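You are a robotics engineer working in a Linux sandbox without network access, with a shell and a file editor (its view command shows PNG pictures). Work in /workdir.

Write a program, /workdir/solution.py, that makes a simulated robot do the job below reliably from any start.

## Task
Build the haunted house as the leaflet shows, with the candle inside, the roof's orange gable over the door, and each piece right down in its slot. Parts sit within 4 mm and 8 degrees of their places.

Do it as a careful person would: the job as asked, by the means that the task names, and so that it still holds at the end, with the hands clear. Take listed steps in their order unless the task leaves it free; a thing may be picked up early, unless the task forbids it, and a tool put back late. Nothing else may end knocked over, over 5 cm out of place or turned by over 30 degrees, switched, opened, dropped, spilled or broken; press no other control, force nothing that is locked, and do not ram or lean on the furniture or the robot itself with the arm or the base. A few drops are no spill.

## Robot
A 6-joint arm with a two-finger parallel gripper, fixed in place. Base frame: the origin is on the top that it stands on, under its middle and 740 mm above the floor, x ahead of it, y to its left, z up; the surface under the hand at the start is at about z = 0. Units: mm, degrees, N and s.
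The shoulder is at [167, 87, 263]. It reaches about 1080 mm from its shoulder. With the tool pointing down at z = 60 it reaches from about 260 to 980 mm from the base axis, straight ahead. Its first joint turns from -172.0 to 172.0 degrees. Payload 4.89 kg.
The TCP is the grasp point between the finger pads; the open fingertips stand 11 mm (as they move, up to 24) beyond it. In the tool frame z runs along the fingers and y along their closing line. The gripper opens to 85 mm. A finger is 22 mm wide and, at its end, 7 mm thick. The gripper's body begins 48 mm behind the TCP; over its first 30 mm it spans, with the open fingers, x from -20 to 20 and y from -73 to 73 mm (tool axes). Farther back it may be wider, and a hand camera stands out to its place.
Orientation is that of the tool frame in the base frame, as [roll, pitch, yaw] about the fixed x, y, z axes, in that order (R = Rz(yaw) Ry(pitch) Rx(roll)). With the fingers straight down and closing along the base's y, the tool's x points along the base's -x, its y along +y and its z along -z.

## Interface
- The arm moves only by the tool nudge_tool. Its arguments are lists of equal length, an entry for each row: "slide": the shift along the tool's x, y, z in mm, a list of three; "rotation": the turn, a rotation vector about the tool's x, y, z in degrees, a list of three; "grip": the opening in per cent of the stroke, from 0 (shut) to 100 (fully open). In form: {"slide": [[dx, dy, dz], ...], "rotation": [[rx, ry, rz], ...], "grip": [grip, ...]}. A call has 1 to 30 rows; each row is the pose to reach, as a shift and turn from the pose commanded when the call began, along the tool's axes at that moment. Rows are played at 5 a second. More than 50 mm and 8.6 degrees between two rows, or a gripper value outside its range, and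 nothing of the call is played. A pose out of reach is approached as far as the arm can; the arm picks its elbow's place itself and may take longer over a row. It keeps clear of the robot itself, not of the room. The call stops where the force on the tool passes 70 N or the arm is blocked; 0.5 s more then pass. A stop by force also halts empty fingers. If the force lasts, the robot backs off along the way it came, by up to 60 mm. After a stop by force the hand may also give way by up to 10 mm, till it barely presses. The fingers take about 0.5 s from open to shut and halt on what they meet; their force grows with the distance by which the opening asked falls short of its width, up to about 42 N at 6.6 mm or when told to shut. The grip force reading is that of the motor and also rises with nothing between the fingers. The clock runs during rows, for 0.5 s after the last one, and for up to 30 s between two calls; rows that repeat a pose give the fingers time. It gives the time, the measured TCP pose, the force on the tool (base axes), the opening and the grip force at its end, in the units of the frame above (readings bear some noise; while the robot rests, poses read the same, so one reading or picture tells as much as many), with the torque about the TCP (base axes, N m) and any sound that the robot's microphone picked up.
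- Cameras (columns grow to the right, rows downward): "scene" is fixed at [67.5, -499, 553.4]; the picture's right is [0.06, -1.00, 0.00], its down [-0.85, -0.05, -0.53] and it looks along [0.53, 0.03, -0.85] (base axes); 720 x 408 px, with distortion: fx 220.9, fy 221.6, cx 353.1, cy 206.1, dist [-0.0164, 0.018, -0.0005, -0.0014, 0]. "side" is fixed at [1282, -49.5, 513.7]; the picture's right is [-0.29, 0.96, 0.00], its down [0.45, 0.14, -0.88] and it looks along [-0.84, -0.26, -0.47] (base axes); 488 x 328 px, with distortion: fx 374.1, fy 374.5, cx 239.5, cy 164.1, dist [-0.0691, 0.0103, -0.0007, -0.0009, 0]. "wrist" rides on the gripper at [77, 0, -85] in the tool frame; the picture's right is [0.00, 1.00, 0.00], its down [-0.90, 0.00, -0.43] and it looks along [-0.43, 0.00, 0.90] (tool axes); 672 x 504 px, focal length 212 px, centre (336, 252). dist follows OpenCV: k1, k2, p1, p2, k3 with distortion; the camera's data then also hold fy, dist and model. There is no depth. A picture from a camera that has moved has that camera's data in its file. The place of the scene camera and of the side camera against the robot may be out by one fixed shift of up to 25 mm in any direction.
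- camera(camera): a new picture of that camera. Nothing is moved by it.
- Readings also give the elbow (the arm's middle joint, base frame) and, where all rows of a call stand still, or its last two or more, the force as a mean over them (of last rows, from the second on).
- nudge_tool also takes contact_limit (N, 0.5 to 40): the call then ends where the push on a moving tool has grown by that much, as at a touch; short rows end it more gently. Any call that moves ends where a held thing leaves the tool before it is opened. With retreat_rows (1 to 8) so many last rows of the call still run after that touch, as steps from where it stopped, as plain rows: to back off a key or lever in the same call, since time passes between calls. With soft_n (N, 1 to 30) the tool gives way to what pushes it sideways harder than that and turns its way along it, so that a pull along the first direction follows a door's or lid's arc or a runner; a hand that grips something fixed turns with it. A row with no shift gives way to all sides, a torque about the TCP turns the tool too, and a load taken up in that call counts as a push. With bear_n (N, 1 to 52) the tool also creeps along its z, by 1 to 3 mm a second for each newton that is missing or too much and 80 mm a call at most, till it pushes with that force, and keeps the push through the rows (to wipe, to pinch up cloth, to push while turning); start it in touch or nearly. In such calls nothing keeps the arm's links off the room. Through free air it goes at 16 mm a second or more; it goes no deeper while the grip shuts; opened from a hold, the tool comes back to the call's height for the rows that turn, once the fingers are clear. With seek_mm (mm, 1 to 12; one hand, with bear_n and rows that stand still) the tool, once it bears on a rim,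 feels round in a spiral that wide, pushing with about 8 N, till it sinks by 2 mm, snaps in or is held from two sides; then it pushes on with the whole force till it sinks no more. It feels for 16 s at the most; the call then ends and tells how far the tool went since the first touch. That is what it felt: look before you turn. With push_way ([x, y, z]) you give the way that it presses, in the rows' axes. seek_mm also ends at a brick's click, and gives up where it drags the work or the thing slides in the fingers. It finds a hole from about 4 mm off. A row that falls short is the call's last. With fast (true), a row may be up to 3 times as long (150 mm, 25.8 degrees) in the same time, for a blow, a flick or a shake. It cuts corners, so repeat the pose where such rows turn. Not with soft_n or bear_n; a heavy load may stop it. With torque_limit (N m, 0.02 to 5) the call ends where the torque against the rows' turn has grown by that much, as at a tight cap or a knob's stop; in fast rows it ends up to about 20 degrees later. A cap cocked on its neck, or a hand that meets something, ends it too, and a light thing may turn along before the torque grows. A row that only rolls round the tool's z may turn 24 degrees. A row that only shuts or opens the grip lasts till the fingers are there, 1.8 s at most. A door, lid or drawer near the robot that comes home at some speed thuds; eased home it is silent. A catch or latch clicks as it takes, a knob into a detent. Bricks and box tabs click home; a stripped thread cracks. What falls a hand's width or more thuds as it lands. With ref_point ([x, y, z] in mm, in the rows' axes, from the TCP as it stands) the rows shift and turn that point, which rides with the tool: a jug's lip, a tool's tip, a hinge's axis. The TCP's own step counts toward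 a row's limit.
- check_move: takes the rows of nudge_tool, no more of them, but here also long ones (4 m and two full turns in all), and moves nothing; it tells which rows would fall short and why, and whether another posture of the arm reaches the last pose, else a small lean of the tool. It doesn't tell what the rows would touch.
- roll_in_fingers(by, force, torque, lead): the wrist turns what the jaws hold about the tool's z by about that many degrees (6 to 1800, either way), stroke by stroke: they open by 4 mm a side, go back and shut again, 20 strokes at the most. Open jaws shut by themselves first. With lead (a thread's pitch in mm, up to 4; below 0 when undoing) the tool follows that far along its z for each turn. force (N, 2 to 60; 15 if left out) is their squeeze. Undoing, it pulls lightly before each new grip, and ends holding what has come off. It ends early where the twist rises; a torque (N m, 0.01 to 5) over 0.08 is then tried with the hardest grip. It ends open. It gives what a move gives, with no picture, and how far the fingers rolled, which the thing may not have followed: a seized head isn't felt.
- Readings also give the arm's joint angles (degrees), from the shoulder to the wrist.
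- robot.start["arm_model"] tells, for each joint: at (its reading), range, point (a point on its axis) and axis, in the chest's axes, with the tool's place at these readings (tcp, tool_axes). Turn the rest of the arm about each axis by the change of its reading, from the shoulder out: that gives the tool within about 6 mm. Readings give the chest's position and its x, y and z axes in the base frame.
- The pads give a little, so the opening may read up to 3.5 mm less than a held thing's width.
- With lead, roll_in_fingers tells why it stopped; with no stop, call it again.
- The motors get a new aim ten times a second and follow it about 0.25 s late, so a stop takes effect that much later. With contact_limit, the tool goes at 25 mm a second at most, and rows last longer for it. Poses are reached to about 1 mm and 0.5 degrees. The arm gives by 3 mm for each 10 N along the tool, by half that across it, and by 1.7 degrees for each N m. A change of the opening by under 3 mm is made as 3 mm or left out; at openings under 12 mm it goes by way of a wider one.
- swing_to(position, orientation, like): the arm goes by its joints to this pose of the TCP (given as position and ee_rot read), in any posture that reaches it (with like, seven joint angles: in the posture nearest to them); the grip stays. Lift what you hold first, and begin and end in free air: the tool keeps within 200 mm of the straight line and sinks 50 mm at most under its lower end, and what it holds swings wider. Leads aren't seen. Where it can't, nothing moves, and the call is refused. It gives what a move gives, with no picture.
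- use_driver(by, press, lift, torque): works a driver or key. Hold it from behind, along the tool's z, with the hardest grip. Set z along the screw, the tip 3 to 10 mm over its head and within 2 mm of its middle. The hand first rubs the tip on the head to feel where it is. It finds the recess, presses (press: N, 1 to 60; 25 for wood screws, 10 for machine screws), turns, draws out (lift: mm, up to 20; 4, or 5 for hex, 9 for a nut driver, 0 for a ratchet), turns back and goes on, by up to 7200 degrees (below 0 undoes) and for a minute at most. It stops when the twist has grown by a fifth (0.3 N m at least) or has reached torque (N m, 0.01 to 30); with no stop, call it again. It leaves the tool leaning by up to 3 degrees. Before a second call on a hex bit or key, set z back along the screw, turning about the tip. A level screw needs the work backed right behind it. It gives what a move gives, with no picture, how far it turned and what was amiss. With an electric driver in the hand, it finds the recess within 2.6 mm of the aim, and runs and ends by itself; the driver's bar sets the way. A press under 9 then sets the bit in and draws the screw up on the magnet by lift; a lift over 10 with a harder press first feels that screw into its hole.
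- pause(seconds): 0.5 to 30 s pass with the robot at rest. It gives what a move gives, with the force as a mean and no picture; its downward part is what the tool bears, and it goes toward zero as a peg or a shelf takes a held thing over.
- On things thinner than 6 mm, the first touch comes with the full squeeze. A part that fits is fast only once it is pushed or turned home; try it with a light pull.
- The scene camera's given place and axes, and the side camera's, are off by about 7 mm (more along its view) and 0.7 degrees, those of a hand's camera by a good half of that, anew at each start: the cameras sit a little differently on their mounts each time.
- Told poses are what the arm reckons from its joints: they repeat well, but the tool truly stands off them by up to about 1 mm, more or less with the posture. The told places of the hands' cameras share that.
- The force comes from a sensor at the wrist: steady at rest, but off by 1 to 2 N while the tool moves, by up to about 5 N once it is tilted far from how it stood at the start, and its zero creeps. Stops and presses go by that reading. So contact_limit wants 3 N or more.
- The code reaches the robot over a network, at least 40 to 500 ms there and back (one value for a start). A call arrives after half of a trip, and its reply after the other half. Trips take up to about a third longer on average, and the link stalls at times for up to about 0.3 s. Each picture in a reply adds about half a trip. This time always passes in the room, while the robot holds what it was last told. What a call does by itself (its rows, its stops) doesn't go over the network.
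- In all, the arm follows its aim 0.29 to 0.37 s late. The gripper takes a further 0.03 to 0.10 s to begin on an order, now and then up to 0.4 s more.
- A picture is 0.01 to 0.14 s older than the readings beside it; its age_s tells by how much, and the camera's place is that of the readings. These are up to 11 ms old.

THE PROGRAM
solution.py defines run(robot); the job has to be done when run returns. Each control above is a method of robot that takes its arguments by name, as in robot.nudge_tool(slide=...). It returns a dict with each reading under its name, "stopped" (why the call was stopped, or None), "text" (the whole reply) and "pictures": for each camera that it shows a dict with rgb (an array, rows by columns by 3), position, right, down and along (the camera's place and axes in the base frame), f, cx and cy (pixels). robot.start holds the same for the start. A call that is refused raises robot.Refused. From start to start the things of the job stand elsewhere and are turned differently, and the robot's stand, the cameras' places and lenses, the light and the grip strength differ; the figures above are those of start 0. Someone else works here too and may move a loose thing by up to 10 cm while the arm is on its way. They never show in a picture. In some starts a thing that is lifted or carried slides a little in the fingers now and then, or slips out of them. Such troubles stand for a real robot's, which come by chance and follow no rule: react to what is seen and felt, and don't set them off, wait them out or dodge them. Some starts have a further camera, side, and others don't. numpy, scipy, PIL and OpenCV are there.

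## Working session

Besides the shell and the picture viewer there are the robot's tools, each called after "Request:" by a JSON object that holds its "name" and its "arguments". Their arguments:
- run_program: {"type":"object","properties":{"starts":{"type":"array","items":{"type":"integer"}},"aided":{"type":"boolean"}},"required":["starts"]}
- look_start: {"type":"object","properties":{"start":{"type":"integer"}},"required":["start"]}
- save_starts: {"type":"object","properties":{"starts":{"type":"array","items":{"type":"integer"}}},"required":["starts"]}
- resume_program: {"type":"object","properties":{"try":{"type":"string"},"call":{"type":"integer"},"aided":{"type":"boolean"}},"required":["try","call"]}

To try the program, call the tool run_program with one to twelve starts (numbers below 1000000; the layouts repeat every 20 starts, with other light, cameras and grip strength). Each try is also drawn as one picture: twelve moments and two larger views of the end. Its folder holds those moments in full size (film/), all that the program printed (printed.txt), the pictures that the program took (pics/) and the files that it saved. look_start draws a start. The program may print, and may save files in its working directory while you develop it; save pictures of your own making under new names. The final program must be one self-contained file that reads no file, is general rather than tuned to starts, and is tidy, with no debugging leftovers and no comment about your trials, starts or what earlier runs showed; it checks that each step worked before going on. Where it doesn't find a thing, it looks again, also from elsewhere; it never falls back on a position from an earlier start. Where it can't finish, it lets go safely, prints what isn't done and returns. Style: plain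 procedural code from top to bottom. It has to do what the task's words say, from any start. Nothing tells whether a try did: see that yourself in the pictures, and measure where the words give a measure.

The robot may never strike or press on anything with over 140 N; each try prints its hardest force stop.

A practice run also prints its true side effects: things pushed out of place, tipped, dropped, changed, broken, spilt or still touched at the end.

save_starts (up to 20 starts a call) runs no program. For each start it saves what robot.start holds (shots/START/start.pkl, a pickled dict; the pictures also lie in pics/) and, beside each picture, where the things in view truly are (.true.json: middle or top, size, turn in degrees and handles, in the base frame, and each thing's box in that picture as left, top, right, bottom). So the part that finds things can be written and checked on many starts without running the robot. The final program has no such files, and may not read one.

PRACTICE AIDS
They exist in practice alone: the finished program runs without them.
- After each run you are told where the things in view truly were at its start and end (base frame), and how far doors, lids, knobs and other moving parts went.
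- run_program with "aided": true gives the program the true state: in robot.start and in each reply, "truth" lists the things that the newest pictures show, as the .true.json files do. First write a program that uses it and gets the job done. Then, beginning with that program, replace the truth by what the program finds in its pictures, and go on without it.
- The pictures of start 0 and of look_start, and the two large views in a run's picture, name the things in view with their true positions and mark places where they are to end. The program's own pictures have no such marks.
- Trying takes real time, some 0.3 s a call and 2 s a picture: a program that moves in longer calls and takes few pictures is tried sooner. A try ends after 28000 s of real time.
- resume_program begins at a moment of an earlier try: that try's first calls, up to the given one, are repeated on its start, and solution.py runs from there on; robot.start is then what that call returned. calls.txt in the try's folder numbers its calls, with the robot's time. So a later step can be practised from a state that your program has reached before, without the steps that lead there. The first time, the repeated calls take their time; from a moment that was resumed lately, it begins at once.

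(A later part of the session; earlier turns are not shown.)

```bash
cd /workdir && sed -n 1,420p solution.py
```

```text
"""Builds the haunted house kit in the order of its leaflet.

Every piece is found by matching a drawing of it to the wrist camera's pictures. A grip is
chosen that clears everything near by, the piece is lowered by feel, and its seat is checked
in a new picture. Lengths are in mm, angles in degrees, poses are 4 x 4 matrices.
"""
from contextlib import suppress
from functools import lru_cache
from itertools import islice, product
from types import SimpleNamespace

import cv2
import numpy as np
from numpy.linalg import inv, norm
from scipy.optimize import least_squares
from scipy.spatial.transform import Rotation


# ---------------------------------------------------------------- poses

def shift(x=0.0, y=0.0, z=0.0):
    pose = np.eye(4)
    pose[:3, 3] = x, y, z
    return pose


def turn(x=0.0, y=0.0, z=0.0):
    """The pose that turns by this rotation vector."""
    pose = np.eye(4)
    pose[:3, :3] = Rotation.from_rotvec([x, y, z], degrees=True).as_matrix()
    return pose


def rotation_vector(pose):
    return Rotation.from_matrix(pose[:3, :3]).as_rotvec(degrees=True)


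def moved(pose, points):
    return points @ pose[:3, :3].T + pose[:3, 3]


def heading(pose):
    return np.degrees(np.arctan2(pose[1, 0], pose[0, 0]))


def apart(item, pose, other):
    """How far the item's middle moves, and how far it turns, from one pose to the other."""
    return norm(moved(pose, item.middle) - moved(other, item.middle)), norm(rotation_vector(inv(pose) @ other))


def slant(pose):
    """How far a pose's z axis is from the vertical."""
    return np.degrees(np.arccos(np.clip(pose[2, 2], -1, 1)))


# ---------------------------------------------------------------- shapes

def mirrored(*half):
    """A symmetric outline from the x, z pairs of its right half."""
    half = np.reshape(half, (-1, 2)).astype(float)
    return np.vstack([half, half[half[:, 0] > 0][::-1] * [-1, 1]])


def oblong(x, y, length, width):
    return np.array([x, y]) + np.array([[-1, -1], [1, -1], [1, 1], [-1, 1]]) * [length / 2, width / 2]


def oval(x, y, length, width, corners=24):
    angles = np.arange(corners) * 2 * np.pi / corners
    return np.column_stack([x + length / 2 * np.cos(angles), y + width / 2 * np.sin(angles)])


def edge_samples(start, end, normals, spacing, round_only=False):
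    """Points along an edge, each with its direction and the normals of the two faces beside it."""
    length = norm(end - start)
    count = max(1, round(length / spacing))
    return [[*(start + (end - start) * (i + 0.5) / count), *(end - start) / length,
             *normals[0], *normals[1], round_only] for i in range(count)]


def mark(outline, level, axis, side, spacing=3):
    """The edges of something drawn on, or cut into, a face."""
    corners = np.insert(outline, axis, level, axis=1)
    normal = np.eye(3)[axis] * side
    return [sample for start, end in zip(corners, np.roll(corners, -1, axis=0))
            for sample in edge_samples(start, end, (normal, normal), spacing)]


def prism(outline, low, high, axis=1, spacing=3):
    """An outline drawn out along one axis, with its edges and a map of the distance from it."""
    if cv2.contourArea(outline.astype(np.float32), oriented=True) < 0:
        outline = outline[::-1]
    along = np.roll(outline, -1, axis=0) - outline
    sides = np.insert(along[:, ::-1] * [1, -1] / norm(along, axis=1)[:, None], axis, 0, axis=1)
    ends = [np.insert(outline, axis, level, axis=1) for level in (low, high)]
    edges = []
    for i, side in enumerate(sides):
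        for corners, sign in zip(ends, (-1, 1)):
            edges += edge_samples(corners[i], corners[(i + 1) % len(sides)],
                                  (side, sign * np.eye(3)[axis]), spacing)
        edges += edge_samples(ends[0][i], ends[1][i], (side, sides[i - 1]), spacing,
                              side @ sides[i - 1] > 0.85)
    origin = outline.min(axis=0) - 30
    inside = np.zeros((2 * np.ptp(outline, axis=0) + 121).astype(int)[::-1], np.uint8)
    cv2.fillPoly(inside, [np.round((outline - origin) * 32).astype(np.int32)], 1, shift=4)
    distance = (cv2.distanceTransform(1 - inside, cv2.DIST_L2, 5)
                - cv2.distanceTransform(inside, cv2.DIST_L2, 5) + inside) / 2
    corners = np.vstack(ends)
    return SimpleNamespace(axis=axis, origin=origin, distance=distance, edges=edges,
                           corners=corners, low=corners.min(axis=0), high=corners.max(axis=0))


def block(x, y, length, width, low, high, spacing=3):
    return prism(oblong(x, y, length, width), low, high, 2, spacing)


def solid_distance(solid, points):
    """How far points lie outside a prism; below 0 inside it."""
    flat = (np.delete(points, solid.axis, axis=-1) - solid.origin) * 2
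    cell = np.clip(np.round(flat), 0, np.array(solid.distance.shape[::-1]) - 1).astype(int)
    across = solid.distance[cell[..., 1], cell[..., 0]] + np.maximum(norm(flat - cell, axis=-1) - 1, 0) / 2
    depth = points[..., solid.axis]
    beyond = np.maximum(solid.low[solid.axis] - depth, depth - solid.high[solid.axis])
    return np.hypot(np.maximum(across, 0), np.maximum(beyond, 0)) + np.minimum(np.maximum(across, beyond), 0)


def thing(name, solids, marks=(), unpainted=(), also_found=(), **more):
    """A rigid thing made of prisms; its pose stays None until it has been seen."""
    edges = np.array([e for solid in solids for e in solid.edges] + list(marks))
    corners = np.vstack([solid.corners for solid in solids])
    low, high = corners.min(axis=0), corners.max(axis=0)
    inner = np.random.default_rng(0).uniform(low, high, (1500, 3))
    for patch in unpainted:
        inner = inner[solid_distance(patch, inner) > 1]
    inner = inner[np.min([solid_distance(solid, inner) for solid in solids], axis=0) < -1.2][:40]
    return SimpleNamespace(name=name, solids=solids, edges=edges, corners=corners, inner=inner, pose=None,
                           surface=np.vstack([edges[:, :3], corners]), middle=(low + high) / 2,
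                           also_found=also_found, **more)


def placed(item, pose):
    """A copy of a thing at another pose."""
    return SimpleNamespace(**{**vars(item), "pose": pose})


def grounded(piece, attitude):
    """The piece in this attitude, resting on the table with its middle over the origin."""
    x, y, _ = moved(attitude, piece.middle)
    return shift(-x, -y, -moved(attitude, piece.corners)[:, 2].min()) @ attitude


def distance_to(item, points):
    local = moved(inv(item.pose), points)
    return np.min([solid_distance(solid, local) for solid in item.solids], axis=0)


def gap_between(mover, items, enough):
    """The least gap between a thing and these others, up to `enough`."""
    own, least = moved(mover.pose, mover.surface), enough
    for item in items:
        theirs = moved(item.pose, item.surface)
        for body, bounds, points in ((item, theirs, own), (mover, own, theirs)):
            near = ((points > bounds.min(axis=0) - enough) & (points < bounds.max(axis=0) + enough)).all(axis=1)
            if near.any():
                least = min(least, distance_to(body, points[near]).min())
    return least


def clearance(mover, items, enough=30.0):
    """The least gap between a thing and the others or the table, up to `enough`."""
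    return min(gap_between(mover, items, enough), moved(mover.pose, mover.corners)[:, 2].min())


def open_share(items, points, eye):
    """How much of the way from the eye to each point these things leave open, from 0 to 1."""
    share = np.ones(len(points))
    for item in items:
        start, way = moved(inv(item.pose), eye), (points - eye) @ item.pose[:3, :3] + 1e-9
        for solid in item.solids:
            bounds = np.sort([(solid.low + 0.3 - start) / way, (solid.high - 0.3 - start) / way], axis=0)
            enter, leave = np.maximum(bounds[0].max(axis=1), 0), np.minimum(bounds[1].min(axis=1), share)
            near = np.flatnonzero(enter < leave)
            steps = np.linspace(enter[near], leave[near], 26)[1:-1]
            inside = solid_distance(solid, start + steps[..., None] * way[near]) < -0.3
            share[near] = np.where(inside, steps, share[near]).min(axis=0)
    return share


def hidden(items, points, eye):
    return open_share(items, points, eye) < 1


def fingertip(opening):
    """How far the fingertips stand beyond the TCP at this opening."""
    return np.sqrt(57.5 ** 2 - (opening / 2 - 5.7) ** 2) - 33


@lru_cache(maxsize=None)
def hand(opening):
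    """The gripper with its camera and the wrist, in the tool's frame."""
    y, z = opening / 2, fingertip(opening)
    pad = np.array([[y, z], [y + 7.5, z], [y + 9, z - 38], [y, z - 38]])
    links = np.array([[y + 1, z - 38], [y + 26, z - 39], [y + 32, z - 46], [66 + y / 7, -78],
                      [60 + y / 7, -92], [5, -92], [5, -72]])
    solids = [prism(pad * [side, 1], -11, 11, 0) for side in (-1, 1)]
    solids += [prism(links * [side, 1], -17, 17, 0, 6) for side in (-1, 1)]
    solids += [block(0, 0, 40, 60, -110, -50, 6), block(-42, 0, 22, 54, -128, -92, 6),
               block(80, 0, 32, 46, -124, -88, 6), block(50, 0, 30, 14, -140, -106, 6),
               prism(oval(0, 0, 78, 78), -200, -110, 2, 12),
               prism(oval(0, 0, 130, 130), -305, -200, 2, 20)]
    return thing("hand", solids)


@lru_cache(maxsize=None)
def jaws(opening):
    """The part of the hand that its own camera sees."""
    return thing("jaws", hand(opening).solids[:5])


# ---------------------------------------------------------------- the kit
# A piece's frame has z up and x along its face, with the origin in the middle of the edge it stands on.
# The plinth's and the board's frames have x to the right and y to the back, seen from the door.

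THICK = 5.0
BOARD_TOP, HOLDER_TOP, PLINTH_TOP = 6.0, 18.0, 24.0
FLIP = turn(x=180)


def grips(width, frame, leans, bite, cost=0, yaws=(0, 180)):
    """Ways to pinch along a frame's y axis, the fingertips reaching `bite` beyond its origin."""
    return [SimpleNamespace(width=width, cost=cost, sink=0, exact=True,
                            pose=frame @ turn(z=yaw) @ FLIP @ turn(y=lean) @ shift(z=bite - fingertip(width)))
            for lean in leans for yaw in yaws]


def by_faces(*points):
    """Grips on both faces of a flat piece, from all round; the first point is the preferred one."""
    return [grip for i, (x, z) in enumerate(points)
            for grip in grips(THICK, shift(x, 0, z), range(0, 360, 15 if i else 10), 14, 25 * bool(i))]


def by_edges(width, z, spin=0, cost=40):
    """Grips across a flat piece, from all round."""
    return grips(width, shift(z=z) @ turn(y=spin) @ turn(z=90), range(0, 360, 15), 11, cost)


def by_rim(sheet):
    """Grips on both faces all along a flat piece's rim, for when it has come to lie anyhow."""
    rim = [edge for edge in sheet.edges if edge[1] > 2][::6]
    return [grip for x, _, z, _, _, _, out, _, up, *_ in rim
            for leans, bite, cost in (((0, 30, -30, 60, -60), 14, 260), ((0,), 7, 420))
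            for grip in grips(THICK, shift(x, 0, z) @ turn(y=np.degrees(np.arctan2(out, up))) @ shift(z=-bite / 2),
                              leans, bite / 2, cost)]


def opposite_edges(sheet, pad):
    """Where pads this wide can pinch a flat piece's rim: frames with their widths and lengths of contact."""
    steps = np.arange(-90, 91)
    grid = np.array([[[x, 0, z] for z in steps] for x in steps])
    for spin in range(0, 180, 15):
        frame = shift(*(sheet.low + sheet.high) / 2) @ turn(y=spin)
        inside = solid_distance(sheet, moved(frame, grid)) < 0
        for middle in range(pad // 2, len(steps) - pad // 2, 5):
            band = inside[:, middle - pad // 2:middle + pad // 2 + 1]
            filled = np.flatnonzero(band.any(axis=1))
            gaps = np.diff(filled, prepend=-99, append=999) > 15
            for left, right in product(filled[gaps[:-1]], filled[gaps[1:]]):
                sides = band[left:left + 2].any(axis=0), band[right - 1:right + 1].any(axis=0)
                contact = (sides[0] & sides[1])[1:-1].sum()
                steady = all(side.sum() > 6 or not side[::pad].any() for side in sides)
                if 8 < right - left < 78 and contact > 1 and steady:
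                    yield frame @ shift((left + right) / 2 - 90, 0, middle - 90) @ turn(z=90), right - left + 1, contact


def off_a_surface(sheet):
    """Shallow grips across a flat piece, with the ends of the pads or, leaning, with a corner of each."""
    ways = []
    for pad, leans in ((22, (0,)), (10, (30, -30, 45, -45, 57, -57))):
        for frame, width, contact in opposite_edges(sheet, pad):
            square = abs(frame[:3, 1]).max() > 0.999 and contact > 5
            off_middle = norm(frame[:3, 3] - (sheet.low + sheet.high) / 2)
            cost = (60 if square else 160) + 0.6 * off_middle + 8 * max(9 - contact, 0)
            for face, lean, yaw in product((90, -90), leans if square or pad == 22 or contact == 9 else (), (0, 180)):
                pose = (frame @ turn(y=face) @ shift(z=-THICK / 2) @ turn(z=yaw) @ FLIP @ turn(y=lean)
                        @ shift(11 * np.sign(lean), 0, -fingertip(width)))
                ways.append(SimpleNamespace(width=width, sink=4, exact=square, pose=pose,
                                            cost=cost + 160 * (abs(lean) > 45)))
    return ways


def flat(name, colour, outline, drawn, grips, stands=(), pinched=None, **more):
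    """A piece cut from plywood and painted alike on both faces; `pinched` is its rim as the pads meet it."""
    sheet = prism(outline, -THICK / 2, THICK / 2, spacing=2.5)
    rim = sheet if pinched is None else prism(pinched, -THICK / 2, THICK / 2)
    marks = [e for side in (-1, 1) for shape in drawn for e in mark(shape, side * THICK / 2, 1, side)]
    return thing(name, [sheet], marks, [prism(shape, -9, 9) for shape in drawn], colour=colour, flat=True,
                 alike=[np.eye(4), turn(z=180)], rests=[turn(x=90), turn(x=-90), *stands],
                 grips=grips + by_rim(sheet) + off_a_surface(rim), **more)


def make_plinth():
    slots = [(-66, -13, 16.4), (-14, -13, 16.4), (-66, 63, 16.4), (-14, 63, 16.4), (79, 35, 18.4),
             (60, -34, 14.4), (100, -66, 22.4), (-88, -68, 30.4), (8, -68, 30.4)]
    drawn = [oblong(x, y, length, 5.4) for x, y, length in slots] + [oval(-40, 25, 38, 38)]
    drawn += [oval(x, y, 14, 12, 12) for x, y in ((-40.5, -26.4), (-37.5, -42.1), (-40.5, -57.8), (-37.5, -73.4))]
    return thing("plinth", [block(0, 0, 250, 170, BOARD_TOP, PLINTH_TOP, 5)],
                 [e for shape in drawn for e in mark(shape, PLINTH_TOP, 2, 1, 4)], colour=(74, 79, 63),
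                 flat=False, rests=[np.eye(4)])


def make_board():
    """The board with the holders that the flat pieces are supplied in."""
    holders = [(-215, 135, 82), (-360, 135, 82), (-215, 50, 60), (-360, 50, 60), (-190, -30, 44), (-285, -30, 44),
               (-375, -30, 36), (205, -40, 23), (300, -40, 28), (375, 130, 32), (375, 40, 36)]
    solids = [block(x, y, length, 19, BOARD_TOP, HOLDER_TOP, 5) for x, y, length in holders]
    solids += [block(-290, -95, 23, 23, BOARD_TOP, HOLDER_TOP, 5), block(0, 20, 860, 320, 0, BOARD_TOP, 10)]
    return thing("board", solids, colour=None)


def make_leaflet():
    """The room to leave for the leaflet on its easel behind the board, and for the wall behind that."""
    return thing("leaflet", [prism(np.array([[192.0, 0], [390, 0], [390, 270]]), -215, 265, 0, 12),
                             prism(oblong(430, 350, 100, 700), -800, 800, 0, 200)], colour=None)


def make_stand():
    """The robot's own stand, foot and mast, in the base frame."""
    solids = [block(7.5, -42.5, 285, 345, 74, 100, 10), prism(oval(0, 0, 230, 230), 0, 74, 2, 30),
              prism(oval(60, 0, 150, 150), 100, 200, 2, 30), prism(oval(-95, -175, 60, 60, 12), 100, 800, 2, 30)]
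    return placed(thing("stand", solids, colour=(60, 60, 62)), np.eye(4))


def make_pieces(plinth):
    """The pieces in the leaflet's order. Each has a seat on its base, and holders that it fits, its own first."""
    gable = (0, 135.4, 37, 95, 39.5, 82, 40.3, 74, 40.3, 39, 45.7, 39, 45.7, 84.8, 56, 73.5, 56, 0,
             34, 0, 34, -8.4, 32, -11.4, 20, -11.4, 18, -8.4, 18, 0)
    gable_grips = by_faces((0, 97), (0, 62), (-28, 22), (28, 22)) + by_edges(76, 93) + by_edges(76, 99)
    gable_holders = [shift(-215, 135, HOLDER_TOP), shift(-360, 135, HOLDER_TOP)]
    rails = [shift(-215, 50, BOARD_TOP), shift(-360, 50, BOARD_TOP)]
    on_edge = [np.eye(4), shift(-39, 0, 52) @ turn(y=90), shift(39, 0, 52) @ turn(y=-90)]
    candle = thing("candle", [prism(oval(0, 0, 36, 36), 0, 33.3, 2), prism(oval(0, 0, 6, 6, 12), 39, 48, 2)],
                   colour=(215, 200, 167), flat=False, alike=[turn(z=z) for z in range(0, 360, 90)],
                   rests=[np.eye(4)], also_found=[turn(y=90)], base=plinth, seat=shift(-40, 25, 12), holders=[],
                   grips=grips(36, shift(z=26), (0,), 8.5, 0, range(0, 360, 15))
                   + grips(36, shift(z=17), (-135, -90, -45, 45, 90, 135), 8, 20, range(0, 360, 15)))
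    door_wall = flat("door wall", (74, 46, 90), mirrored(*gable, 12, 0, 12, 37, 0, 48),
                     [oval(0, 76, 24, 24), oblong(-26, 30, 14, 22), oblong(26, 30, 14, 22)],
                     base=plinth, seat=shift(-40, -13, PLINTH_TOP), holders=gable_holders, grips=gable_grips)
    window_wall = flat("window wall", (90, 85, 86), mirrored(*gable), [oblong(0, 45, 26, 38)],
                       base=plinth, seat=shift(-40, 63, PLINTH_TOP), holders=gable_holders[::-1], grips=gable_grips)
    side_walls = [flat(f"{side} wall", (63, 84, 37),
                       mirrored(52, 78, 52, 0, 44, 0, 40.7, 6, 40.7, 39, 35.3, 39, 35.3, 6, 32, 0),
                       [oblong(-16, 39.5, 16, 26), oblong(16, 39.5, 16, 26)],
                       base=plinth, seat=shift(x, 25, PLINTH_TOP) @ turn(z=-90),
                       holders=[rail @ stood for rail in rails[::order] for stood in on_edge],
                       stands=[np.eye(4), turn(y=90), turn(y=-90)],
                       grips=by_faces((0, 46), (-20, 50), (20, 50), (0, 28)) + by_edges(78, 39, 90))
                  for side, x, order in (("right", 3, 1), ("left", -83, -1))]
    panels = [shift(48 * side, y, 24) @ turn(y=48 * side) @ turn(x=90) for side in (-1, 1) for y in (-32, 0, 32)]
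    roof = thing("roof", [prism(mirrored(9, 91.6, 9, 71, 73, 0, 66.5, 0, 0, 73.5), -58, 58, spacing=4)],
                 mark(oblong(0, 36, 9.4, 9.4), 91.6, 2, 1) + mark(oblong(0, -40, 9.4, 5.4), 91.6, 2, 1)
                 + [e for side in (-1, 1) for e in mark(mirrored(0, 73.5, 20, 51.5), 58 * side, 1, side)],
                 colour=(45, 42, 43), flat=False, alike=[np.eye(4)],
                 rests=[np.eye(4), turn(x=90), turn(x=-90), turn(y=125), turn(y=-125)],
                 base=plinth, seat=shift(-40, 25, 84.3), holders=[],
                 grips=grips(18, shift(z=83) @ turn(z=90), range(-30, 31, 10), 9.5)
                 + [grip for y in (-35, 35)
                    for grip in grips(18, shift(0, y, 83) @ turn(z=90), range(-90, 91, 15), 2, 40)]
                 + [grip for panel in panels for grip in grips(THICK, panel, range(0, 360, 15), 10, 40)])
    bat = flat("bat", (40, 36, 37),
               mirrored(0, 35, 2, 35, 4, 40, 6, 32, 8, 30, 19, 38, 35, 34, 33, 21, 26, 22, 20, 17, 13, 20, 6.5, 15,
                        6, 0, 4.5, 0, 4.5, -6, 3, -9), [oval(x, 26.5, 4.4, 4.4, 8) for x in (-2.6, 2.6)],
               base=roof, seat=shift(0, -40, 91.6), holders=[shift(205, -40, HOLDER_TOP)],
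               grips=by_faces((0, 22), (-18, 27), (18, 27)) + by_edges(69, 28) + by_edges(12, 5))
    stripes = [e for side in (-1, 1) for z in (8, 17.5, 27) for e in mark(oblong(0, z, 19, 4.7), 10 * side, 0, side)]
    chimney = thing("chimney", [block(0, 0, 24.6, 24.6, 30.6, 35.5), block(0, 0, 20, 20, 0, 30.6),
                                block(0, 0, 9, 9, -10, 0)],
                    stripes, colour=(134, 66, 50), flat=False, alike=[np.eye(4), turn(z=180)],
                    rests=[turn(y=85.5) @ turn(z=z) for z in range(0, 360, 90)],
                    also_found=[np.eye(4), np.eye(4), FLIP], base=roof, seat=shift(0, 36, 91.6),
                    holders=[shift(-290, -95, HOLDER_TOP) @ turn(z=z) for z in (0, 90)],
                    grips=[grip for width, z, leans, bite, cost in (
                        (24.6, 26, (0, 15, -15), 14, 0), (24.6, 32, range(0, 360, 15), 3, 30),
                        (20, 15, (90, -90), 7, 30), (20, 12, range(60, 301, 15), 1, 60), (20, 15, (90, -90), -3, 160),
                        (9, -12, (90, -90), 4, 200))
                        for grip in grips(width, shift(z=z), leans, bite, cost, range(0, 360, 90))]
                    + [grip for bite, cost in ((5, 120), (0, 160))
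                       for grip in grips(45.5, shift(z=12.75) @ turn(x=90), range(0, 360, 15), bite, cost)])
    trunk = flat("trunk", (70, 48, 31),
                 mirrored(2.7, 37, 2.7, 68, 5, 73, 10, 72, 11, 65, 22, 66, 28, 86, 34, 84, 30, 64, 41, 62, 40, 55,
                          25, 56, 11, 50, 11, 16, 17, 0, 9, 0, 9, -8.4, 7, -11.4), [],
                 base=plinth, seat=shift(79, 35, PLINTH_TOP), holders=[shift(375, 130, HOLDER_TOP)],
                 grips=by_faces((0, 40), (0, 14), (-22, 61), (22, 61)) + by_edges(22, 32))
    crown = flat("crown", (105, 78, 46),
                 mirrored(0, 124, 5, 120, 7.5, 82.5, 18.7, 85.3, 22.5, 105, 28.5, 104, 27, 86, 39, 84.5, 38, 78,
                          23, 78, 10, 66, 11, 13, 17, 0, 4.5, 0, 2.7, 3, 2.7, 37), [],
                 base=plinth, seat=shift(79, 35, PLINTH_TOP) @ turn(z=-90),
                 holders=[shift(375, 40, BOARD_TOP), *rails],
                 grips=by_faces((0, 100), (0, 72), (0, 45), (0, 18)) + by_edges(20.5, 52) + by_edges(21, 30))
    gravestone = flat("gravestone", (110, 105, 100),
                      mirrored(0, 42, 6, 40.8, 11.3, 37.3, 14.8, 32, 16, 26, 16, 0, 11, 0, 11, -8.4, 9, -11.4),
                      [mirrored(2, 34.5, 2, 28.5, 7.5, 28.5, 7.5, 24.5, 2, 24.5, 2, 11)],
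                      base=plinth, seat=shift(100, -66, PLINTH_TOP), holders=[shift(-375, -30, HOLDER_TOP)],
                      grips=by_faces((0, 22), (0, 30), (0, 5)) + by_edges(32, 22) + by_edges(32, 12))
    ghost = flat("ghost", (156, 150, 135),
                 mirrored(0, 56, 5.4, 55, 10, 52, 13, 47.4, 14, 42, 14, 29.5, 19, 32, 21, 28.5, 14.3, 18.5,
                          17, 0, 7, 0, 7, -8.4, 5, -11.4),
                 [oval(x, z, 5, 7, 8) for x, z in ((-5, 41), (5, 41), (0, 31))],
                 pinched=mirrored(0, 56, 5.4, 55, 10, 52, 13, 47.4, 19, 32, 21, 28.5, 17, 0, 7, 0, 7, -8.4, 5, -11.4),
                 base=plinth, seat=shift(60, -34, PLINTH_TOP), holders=[shift(300, -40, HOLDER_TOP), *trunk.holders],
                 grips=by_faces((-4, 40), (4, 40), (0, 28), (0, 10)) + by_edges(41, 28))
    fence_holders = [shift(-190, -30, HOLDER_TOP), shift(-285, -30, HOLDER_TOP)]
    fences = [flat(f"{side} fence", (141, 71, 26),
                   mirrored(0, 41, 4, 35, 4, 29, 9, 29, 9, 35, 13, 41, 17, 35, 17, 29, 22, 29, 22, 35, 26, 41,
                            30, 35, 30, 0, 15, 0, 15, -8.4, 13, -11.4),
                   [oblong(x, 15, 5, 15) for x in (-19.5, -6.5, 6.5, 19.5)],
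                   base=plinth, seat=shift(x, -68, PLINTH_TOP), holders=fence_holders[::order],
                   grips=by_faces((0, 21), (-16, 21), (16, 21)) + by_edges(60, 19, cost=0))
              for side, x, order in (("right", 8, 1), ("left", -88, -1))]
    house = [candle, door_wall, window_wall, *side_walls, roof]
```

```bash
cd /workdir && sed -n 420,860p solution.py
```

```text
    house = [candle, door_wall, window_wall, *side_walls, roof]
    pieces = [*house, bat, chimney, trunk, crown, gravestone, ghost, *fences]
    for i, piece in enumerate(pieces):
        piece.after = [trunk] if piece is crown else house[:i] if i < len(house) + 2 else []
        piece.rests = [grounded(piece, attitude) for attitude in piece.rests]
        piece.also_found = [grounded(piece, attitude) for attitude in piece.also_found]
    return pieces


# ---------------------------------------------------------------- pictures

SLIDING = np.array([30, 30, 0, 0, 0, 15])      # how far x, y, z and the turns about them may be out
ROCKING = np.array([30, 30, 10, 20, 20, 15])
NUDGED = np.array([3, 3, 0, 0, 0, 0])
BETWEEN_PADS = np.array([30, 0, 30, 0, 20, 0])
DIRECTIONS = 8


def gradients(rgb):
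    return [cv2.Sobel(rgb, -1, dx, 1 - dx, ksize=1) / 2 for dx in (1, 0)]


def make_view(picture, mount, tint, gripper):
    """A wrist picture with its camera's pose and the weakest edge that stands out from its grain."""
    told = camera_pose(picture)
    rgb = cv2.GaussianBlur(picture["rgb"].astype(np.float32), (0, 0), 0.6) / tint
    grain = np.percentile(norm(np.dstack(gradients(rgb)), axis=2), 25)
    return SimpleNamespace(told=told, pose=told @ mount, rgb=rgb, gripper=gripper, weakest=max(3 * grain, 2.5),
                           focal=picture["f"], centre=np.array([picture["cx"], picture["cy"]]),
                           size=np.array(rgb.shape[1::-1]))


def project(view, points):
    local = moved(inv(view.pose), points)
    return view.centre + view.focal * local[..., :2] / np.maximum(local[..., 2:], 1)


def in_picture(view, pixels, margin=4):
    return ((pixels > margin) & (pixels < view.size - 1 - margin)).all(axis=-1)


def sample(image, pixels):
    return cv2.remap(image, pixels.astype(np.float32), None, cv2.INTER_CUBIC, borderMode=cv2.BORDER_REPLICATE)


def facing(edges, eyes):
    """For each eye, the edges that it can see: the outline of a round part, else those of a face turned to it."""
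    first, second = (eyes @ edges[:, i:i + 3].T - (edges[:, :3] * edges[:, i:i + 3]).sum(axis=1) for i in (6, 9))
    turned_to = np.maximum(first, second) > 0.12 * norm(eyes, axis=1)[:, None]
    return np.where(edges[:, 12] > 0, first * second < 0, turned_to)


def seen_edges(item, pose, view, others=()):
    """The item's visible edge points, their pixels, and the directions across the edges there."""
    eye = view.pose[:3, 3]
    edges = item.edges[facing(item.edges, moved(inv(pose), eye[None]))[0]]
    points = moved(pose, edges[:, :3])
    pixels = project(view, points)
    along = project(view, moved(pose, edges[:, :3] + edges[:, 3:6])) - pixels
    length = norm(along, axis=1)
    keep = in_picture(view, pixels) & (length > 0.15) & ~hidden([placed(item, pose), *others], points, eye)
    return edges[keep, :3], pixels[keep], along[keep][:, ::-1] * [1, -1] / length[keep, None]


def edges_in_view(item, views, others):
    return sum(len(seen_edges(item, item.pose, view, [view.gripper, *others])[0]) for view in views)


def nearest_edges(view, pixels, normals, reach):
    """How many pixels along its normal each point is from an edge in the picture, and its strength."""
    steps = np.arange(-reach - 0.5, reach + 0.6, 0.5)
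    line = pixels[:, None] + normals[:, None] * steps[:, None]
    across, down = ((sample(view.rgb, line + step) - sample(view.rgb, line - step)) / 2 for step in np.eye(2))
    u, v = normals[:, None, :1], normals[:, None, 1:]
    strength, aslant = norm(across * u + down * v, axis=2), norm(across * v - down * u, axis=2)
    before, here, after = strength[:, :-2], strength[:, 1:-1], strength[:, 2:]
    peaks = (here >= before) & (here > after) & (here > view.weakest) & (here > 1.3 * aslant[:, 1:-1])
    merit = peaks * np.sqrt(here) * np.exp(-(steps[1:-1] / reach) ** 2)
    best = np.arange(len(pixels)), merit.argmax(axis=1)
    bend = np.minimum(before[best] - 2 * here[best] + after[best], -1e-6)
    offsets = steps[1:-1][best[1]] + np.clip(0.25 * (before[best] - after[best]) / bend, -0.5, 0.5)
    return offsets, here[best] * peaks[best]


def edge_pairs(item, pose, view, others, reach):
    """Model points matched with edges in the picture: points, edge pixels, normals and weights."""
    points, pixels, normals = seen_edges(item, pose, view, [view.gripper, *others])
    if len(points) == 0:
        return points, pixels, normals, np.zeros(0)
    offsets, strength = nearest_edges(view, pixels, normals, reach)
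    return points, pixels + normals * offsets[:, None], normals, strength / (strength + view.weakest)


def misfit(view, pose, pairs):
    points, pixels, normals, weights = pairs
    return ((project(view, moved(pose, points)) - pixels) * normals).sum(axis=1) * weights


def agreement(item, pose, views, others):
    """The share of the item's visible edges that the pictures show just where they should be."""
    found = total = 0
    for view in views:
        points, pixels, normals, weights = edge_pairs(item, pose, view, others, 1.5)
        offsets = misfit(view, pose, (points, pixels, normals, 1))
        found += ((weights > 0) * np.exp(-(offsets / 0.9) ** 2)).sum()
        total += len(points)
    return found / max(total, 25)


def adjusted(pose, middle, change):
    """The pose after a shift, and a turn about the thing's middle."""
    frame = shift(*moved(pose, middle))
    return frame @ shift(*change[:3]) @ turn(*change[3:]) @ inv(frame) @ pose


def refine(item, pose, views, others, freedom, reaches=(3, 2, 1.5, 1.5)):
    """Pulls a pose onto the edges in the pictures; returns it with how well it agrees."""
    spread = np.diag(freedom)[:, freedom > 0]
    for reach in reaches:
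        pairs = [edge_pairs(item, pose, view, others, reach) for view in views]

        def errors(change):
            trial = adjusted(pose, item.middle, spread @ change)
            return np.concatenate([misfit(v, trial, p) for v, p in zip(views, pairs)] + [2 * change])

        change = least_squares(errors, np.zeros(spread.shape[1]), loss="soft_l1", f_scale=reach / 8, max_nfev=12).x
        pose = adjusted(pose, item.middle, spread @ change)
    return pose, agreement(item, pose, views, others)


def calibrate(plinth, views):
    """Finds the plinth's pose together with how the camera truly sits on its mount."""
    start, found = plinth.pose, np.zeros(9)

    def apply(values):
        mount = shift(*values[:3]) @ turn(*values[3:6])
        for view in views:
            view.pose = view.told @ mount
        plinth.pose = start @ shift(*values[6:8]) @ turn(z=values[8])
        return mount

    for reach in (12, 8, 5, 3, 2, 1.5, 1.5):
        pairs = [edge_pairs(plinth, plinth.pose, view, [], reach) for view in views]

        def errors(values):
            apply(values)
            return np.concatenate([misfit(v, plinth.pose, p) for v, p in zip(views, pairs)]
                                  + [values[:3] / 20, values[3:6] / 2])

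        found = least_squares(errors, found, loss="soft_l1", f_scale=reach / 8).x
        mount = apply(found)
    return mount, agreement(plinth, plinth.pose, views, [])


def edges_as_seen(item, pose, view):
    """An item's edge points in the tool's frame, as drawn and as the picture shows them, with their normals."""
    points, pixels, normals = seen_edges(item, pose, view, [view.gripper])
    offsets, strength = nearest_edges(view, pixels, normals, 5)
    drawn = moved(inv(view.pose) @ pose, points)
    seen = drawn + np.insert(normals, 2, 0, axis=1) * offsets[:, None] * drawn[:, 2:] / view.focal
    camera, found = inv(view.gripper.pose) @ view.pose, strength > 0
    return moved(camera, drawn[found]), moved(camera, seen[found]), normals[found]


def off_centre(views):
    """How far along the tool's y the middle between the pads is seen from the TCP."""
    edges = [edges_as_seen(view.gripper, view.gripper.pose, view) for view in views]
    drawn, seen, normals = map(np.vstack, zip(*edges))
    pads = (drawn[:, 2] > -25) & (abs(normals[:, 0]) > 0.8)
    sides = [(seen - drawn)[pads & (drawn[:, 1] * side > 0), 1] for side in (-1, 1)]
    return np.mean([np.median(side) for side in sides]) if min(map(len, sides)) > 5 else 0.0


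def colour_cast(plinth, views):
    """How much too strong the pictures' red, green and blue are, going by the plinth's paint."""
    points = moved(plinth.pose, plinth.inner)
    seen = np.vstack([sample(view.rgb, project(view, points)[None])[0] for view in views])
    tint = np.clip(np.median(seen / plinth.colour / (seen / plinth.colour).mean(axis=1)[:, None], axis=0), 0.8, 1.25)
    return tint.astype(np.float32)


def likeness(rgb, colour):
    """How much each pixel looks like this paint, from 0 to 1, in brighter or dimmer light."""
    def tones(values):
        red, green, blue = np.moveaxis(np.log(np.maximum(values, 0) + 5), -1, 0)
        return red - blue, green - (red + blue) / 2, (red + green + blue) / 3

    (warm, green, light), (own_warm, own_green, own_light) = tones(rgb), tones(np.array(colour, np.float32))
    return np.exp(-((warm - own_warm) / (0.2 + 0.25 * abs(own_warm))) ** 2
                  - ((green - own_green) / (0.08 + 0.25 * abs(own_green))) ** 2 - ((light - own_light) / 0.8) ** 2)


def lookalikes(item, others):
    """The things that an item does not stand out against."""
    return [other for other in others
            if other.name == "leaflet" or other.colour and likeness(np.array(other.colour), item.colour) > 0.15]


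def edge_maps(view):
    """For each of a few directions, how clearly an edge runs across it at or next to each pixel."""
    across, down = gradients(view.rgb)
    maps = np.zeros((DIRECTIONS, *view.rgb.shape[:2]), np.float32)
    for i in range(DIRECTIONS):
        u, v = float(np.cos(np.pi * i / DIRECTIONS)), float(np.sin(np.pi * i / DIRECTIONS))
        strength, aslant = norm(across * u + down * v, axis=2), norm(across * v - down * u, axis=2)
        excess = np.maximum(strength - aslant - view.weakest / 3, 0)
        maps[i] = cv2.dilate(excess / (excess + 1.5 * view.weakest), np.ones((2, 2)))
    return maps


def direction_layers(u, v):
    return np.round(np.arctan2(v, u) * (DIRECTIONS / np.pi)).astype(int) % DIRECTIONS


def nearest_pixels(view, x, y, z):
    """The rows and columns for points given in the camera's frame."""
    scale = np.float32(view.focal) / np.maximum(z, 1)
    return [np.clip(along * scale + np.float32(view.centre[i] + 0.5), 0, view.size[i] - 1).astype(int)
            for i, along in ((1, y), (0, x))]


def painted_share(item, pose, views, others):
    """How well the colour inside the item's outline suits it."""
    values = []
    for view in views:
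        points = moved(pose, item.inner)
        pixels = project(view, points)
        free = in_picture(view, pixels) & ~hidden([view.gripper, *others], points, view.pose[:3, 3])
        values += list(likeness(sample(view.rgb, pixels[None])[0], item.colour)[free])
    return np.mean(values) if values else 0.0


def clues_for(item, view, others):
    """Maps of a picture: how far the view is open, and the paint and edges that known things do not explain."""
    columns, rows = np.meshgrid(*(np.arange(1, size, 3) for size in view.size))
    rays = np.column_stack([(np.dstack([columns, rows]).reshape(-1, 2) - view.centre) / view.focal, np.ones(rows.size)])
    eye, ways = view.pose[:3, 3], rays @ view.pose[:3, :3].T
    to_table = eye[2] / np.maximum(-ways[:, 2], 0.2)
    ends = eye + ways * to_table[:, None]
    maps = to_table * open_share([view.gripper, *others], ends, eye), hidden(lookalikes(item, others), ends, eye)
    depth, taken = (cv2.resize(np.float32(values.reshape(rows.shape)), view.size, interpolation=cv2.INTER_NEAREST)
                    for values in maps)
    depth[[0, -1]] = depth[:, [0, -1]] = 0
    paint = likeness(view.rgb, item.colour) * (1 - 0.8 * cv2.dilate(taken, np.ones((3, 3))))
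    known = np.ones((DIRECTIONS, *depth.shape), np.uint8)
    for other in others:
        _, pixels, normals = seen_edges(other, other.pose, view, [rest for rest in others if rest is not other])
        for (pixel, (u, v)), veer in product(zip(pixels, normals), (-1, 0, 1)):
            stroke = np.round(pixel + [[3 * v, -3 * u], [-3 * v, 3 * u]]).astype(int)
            cv2.line(known[(direction_layers(u, v) + veer) % DIRECTIONS], *stroke, 2, 3)
    sharp = edge_maps(view) / known
    colour = cv2.blur(paint, (2, 2)) - 0.6 * cv2.blur(paint, (121, 121))
    return SimpleNamespace(view=view, depth=depth, sharp=np.uint8(255 * sharp), edges=None, colour=colour - 0.15,
                           promise=np.maximum(colour, 0) * cv2.blur(sharp.max(axis=0), (11, 11)))


def outstanding(layers, blur):
    """Blurred edge maps, less what is usual in their neighbourhood."""
    kernel = np.ones((2 * blur + 1, 2 * blur + 1))
    layers = (cv2.blur(np.float32(layer) + cv2.dilate(layer, kernel), kernel.shape) / 510 for layer in layers)
    return np.array([np.float16(layer - 0.8 * cv2.blur(layer, (19, 19)) - 0.04) for layer in layers])


def rough_scores(item, poses, clues):
    """A quick score by edges and colour for the item at each of many poses."""
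    edges = item.edges[np.linspace(0, len(item.edges) - 1, 110).astype(int)].astype(np.float32)
    points = np.insert(np.vstack([edges[:, :3], item.inner[:24]]), 3, 1, axis=1).astype(np.float32).T
    count, scores = len(edges), np.zeros(len(poses))
    for batch, clue in product(np.array_split(np.arange(len(poses)), len(poses) // 500 + 1), clues):
        local = (inv(clue.view.pose) @ poses[batch])[:, :3].astype(np.float32)
        x, y, z = (local[:, i] @ points for i in range(3))
        dx, dy, dz = (local[:, i, :3] @ edges[:, 3:6].T for i in range(3))
        eyes = -np.einsum("nij,ni->nj", local[:, :, :3], local[:, :, 3])
        turned_to = facing(edges, eyes)
        rows, columns = nearest_pixels(clue.view, x, y, z)
        visible = z < clue.depth[rows, columns] + 4
        layers = direction_layers(dy * z[:, :count] - dz * y[:, :count], dz * x[:, :count] - dx * z[:, :count])
        outline = np.float32(clue.edges[layers, rows[:, :count], columns[:, :count]]) * (visible[:, :count] & turned_to)
        colour = clue.colour[rows[:, count:], columns[:, count:]] * visible[:, count:]
        shown = 0.25 + 0.75 * abs(eyes[:, 1]) / norm(eyes, axis=1) if item.flat else 1
        scores[batch] += shown * (outline.sum(axis=1) / (turned_to.sum(axis=1) + 1) + 0.4 * colour.mean(axis=1))
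    return scores / len(clues)


def floor_heights(items, points):
    """The height of the level surface under each point: the table's, the board's or the plinth's."""
    heights = np.zeros(len(points))
    for item in items:
        if top := {"board": BOARD_TOP, "plinth": PLINTH_TOP}.get(item.name):
            heights = np.maximum(heights, top * (distance_to(item, points * [1, 1, 0] + [0, 0, top - 1]) < 0))
    return heights


def first_guesses(item, centre, reach, clues, others, tumbled, random):
    """Poses on spots that have the item's colour: at rest on a level floor or, if it has tumbled, anyhow."""
    spots = random.uniform([-reach, -reach, 0], [reach, reach, 200 if tumbled else 60], (100000, 3)) + [*centre[:2], 0]
    weights, seen = np.exp(-spots[:, 2] / 60), False
    for clue in clues:
        local = moved(inv(clue.view.pose), spots).T
        pixels = tuple(nearest_pixels(clue.view, *local))
        visible = local[2] < clue.depth[pixels]
        weights, seen = weights * np.where(visible, clue.promise[pixels] + 0.01, 0.03) ** 1.5, seen | visible
    spots = random.choice(spots, 24000 if tumbled else 5000, p=weights * seen / (weights * seen).sum())
    poses = random.choice([*item.rests, *item.also_found], len(spots))
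    poses[:, :3] = Rotation.from_euler("z", random.uniform(0, 7, (len(spots), 1))).as_matrix() @ poses[:, :3]
    poses[:, 2, 3] += floor_heights(others, spots)
    anyhow = random.random(len(spots)) < 0.7 * tumbled
    poses[anyhow, :3, :3] = Rotation.from_quat(random.normal(size=(anyhow.sum(), 4))).as_matrix()
    offsets = spots - np.einsum("nij,nj->ni", poses[:, :3, :3], random.choice(item.inner, len(spots)))
    poses[:, :2, 3], poses[anyhow, 2, 3] = offsets[:, :2], offsets[anyhow, 2]
    return np.float32(poses), anyhow


def vacant(item, others):
    """Whether a thing could be at its pose, which it cannot deep inside another thing or right on its twin."""
    middle, socket = moved(item.pose, item.middle), 3 * (item.name == "candle")
    twins = [moved(other.pose, other.middle) for other in others if other.colour == item.colour]
    return clearance(item, others, 5) > -7 - socket and all(norm(twin - middle) > 8 for twin in twins)


def climb(item, poses, anyhow, clues, others, stages):
    """Lets many guesses climb toward a good match; returns the best poses with their fits, best first."""
    random, views = np.random.default_rng(0), [clue.view for clue in clues]
    radius = norm(item.corners - item.middle, axis=1).max()
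    for count, stride, blur in ((5000, 7, 3), (2000, 4, 2), (600, 2, 1), (120, 1, 0), (16, 0.7, 0))[-stages:]:
        for clue in clues:
            clue.edges = outstanding(clue.sharp, blur)
        scores = rough_scores(item, poses, clues)
        order = np.argsort(-scores)
        cells = np.round(np.hstack([poses[order, :3, 3], poses[order, :3, 2] * radius, anyhow[order, None] * 99]) / 12)
        best = order[np.sort(np.unique(cells, axis=0, return_index=True)[1])[:count]]
        poses, scores, anyhow = np.float64(poses[best]), scores[best], anyhow[best]
        for _ in range(25):
            steps = random.normal(size=(len(poses), 6)) * stride * random.uniform(0.2, 1, (len(poses), 1))
            steps[~anyhow, 2:5] = 0
            trials = poses.copy()
            trials[:, :3, :3] = Rotation.from_rotvec(1.5 * steps[:, 3:] / radius).as_matrix() @ poses[:, :3, :3]
            trials[:, :3, 3] += steps[:, :3] + (poses - trials)[:, :3, :3] @ item.middle
            trial_scores = rough_scores(item, trials, clues)
            poses[trial_scores > scores] = trials[trial_scores > scores]
            scores = np.maximum(scores, trial_scores)
    results = [refine(item, pose, views, others, SLIDING if item.name == "plinth" else ROCKING) for pose in poses]
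    scores = rough_scores(item, np.array([pose for pose, _ in results]), clues) * [fit ** 2 for _, fit in results]
    return [results[i][::-1] for i in np.argsort(-scores) if vacant(placed(item, results[i][0]), others)]


def search(item, centre, reach, views, others, tumbled=True):
    """The best poses for a thing round this place, with their fits."""
    random, clues = np.random.default_rng(0), [clues_for(item, view, others) for view in views]
    batches = [first_guesses(item, centre, reach, clues, others, tumbled, random) for _ in range(10)]
    return climb(item, *map(np.concatenate, zip(*batches)), clues, others, 5)


def search_along(item, slots, views, others):
    """The best poses for a flat piece that has tipped over along one of these slots."""
    random, count = np.random.default_rng(0), 60000
    turns = Rotation.from_euler("yxz", random.uniform([-180, -5, -6], [180, 5, 6], (count, 3)), degrees=True)
    poses = np.tile(np.eye(4), (count, 1, 1))
    poses[:, :3, :3] = turns.as_matrix()
    poses[:, :3, 3] = random.uniform([-25, -1, -10], [25, 1, 12], (count, 3))
    poses[:, :3, 3] -= turns.apply(random.choice(item.surface, count))
    poses = np.concatenate([slot @ poses for slot in slots])
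    poses = poses[(poses[:, 2, :3] @ item.corners.T + poses[:, 2, 3:]).min(axis=1) > -4]
    return climb(item, poses, np.ones(len(poses), bool), [clues_for(item, view, others) for view in views], others, 3)


# ---------------------------------------------------------------- moving

class Setback(Exception):
    """A step did not work; it may be tried again after a new look."""


class NoWay(Setback):
    """The arm cannot get to where it was meant to go."""


class Stuck(Setback):
    """A piece cannot be seen or taken as things stand."""


def tool_pose(reply):
    pose = shift(*reply["position"])
    pose[:3, :3] = Rotation.from_euler("xyz", reply["ee_rot"], degrees=True).as_matrix()
    return pose


def camera_pose(picture):
    pose = shift(*picture["position"])
    axes = np.column_stack([picture[key] for key in ("right", "down", "along")])
    pose[:3, :3] = Rotation.from_matrix(axes).as_matrix()
    return pose


def measure_arm(start):
    """The lengths of the arm's links."""
    model = start["arm_model"]
    points, axes = np.array(model["point"]), np.array(model["axis"])
    planar = points - np.outer(points @ axes[1], axes[1])
    wrist = points[5] + (points[6] - points[5]) @ axes[5] * axes[5]
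    return SimpleNamespace(shoulder=points[0] + start["chest position"], offset=(wrist - points[0]) @ axes[1],
                           upper=norm(planar[3] - planar[1]), fore=norm(planar[4] - planar[3]),
                           link=norm(wrist - points[5]), hand=norm(wrist - model["tcp"]))


def posture(cell, pose):
    """With the tool at this pose: the first and last joint's angles, the arm's stretch and its wrist joints."""
    arm = cell.arm
    wrist = pose[:3, 3] - arm.hand * pose[:3, 2]
    x, y, _ = wrist - arm.shoulder
    first = np.arctan2(y, x) - np.arcsin(min(1, arm.offset / np.hypot(x, y)))
    across = np.array([-np.sin(first), np.cos(first), 0])
    last = np.arctan2(across @ pose[:3, 0], across @ pose[:3, 1])
    knuckle = wrist - arm.link * (pose[:3, 1] * np.sin(last) - pose[:3, 0] * np.cos(last))
    joints = np.array([wrist, knuckle, knuckle - arm.offset * across])
    return SimpleNamespace(first=np.degrees(first), last=np.degrees(last), across=across, joints=joints,
                           stretch=norm(joints[2] - arm.shoulder) / (arm.upper + arm.fore))


def within_range(cell, pose):
    """A quick test of whether the arm can have the tool at this pose."""
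    if slant(pose) < 108:
        return False
    joints = posture(cell, pose)
    return abs(joints.last) < 165 and 0.148 < joints.stretch < 0.99


def arm_room(cell, pose):
    """The gap round the wrist joints and the forearm."""
    arm, joints = cell.arm, posture(cell, pose)
    way = joints.joints[2] - arm.shoulder
    bend = np.arccos(np.clip((arm.upper ** 2 + way @ way - arm.fore ** 2) / (2 * arm.upper * norm(way)), -1, 1))
    elbow = arm.shoulder + moved(turn(*-np.degrees(bend) * joints.across), way) * arm.upper / norm(way)
    chain = [*joints.joints, elbow]
    points = np.vstack([np.linspace(start, end, 8) for start, end in zip(chain, chain[1:])])
    return min(points[:, 2].min() + 8, *(distance_to(item, points).min() for item in surroundings(cell))) - 70


def unwound(cell, pose):
    """A pose as position, lean and yaw, the yaw counted on so that the last joint stays in its range."""
    axis = np.cross([0, 0, -1], pose[:3, 2])
    lean = axis / max(norm(axis), 1e-9) * (180 - slant(pose))
```

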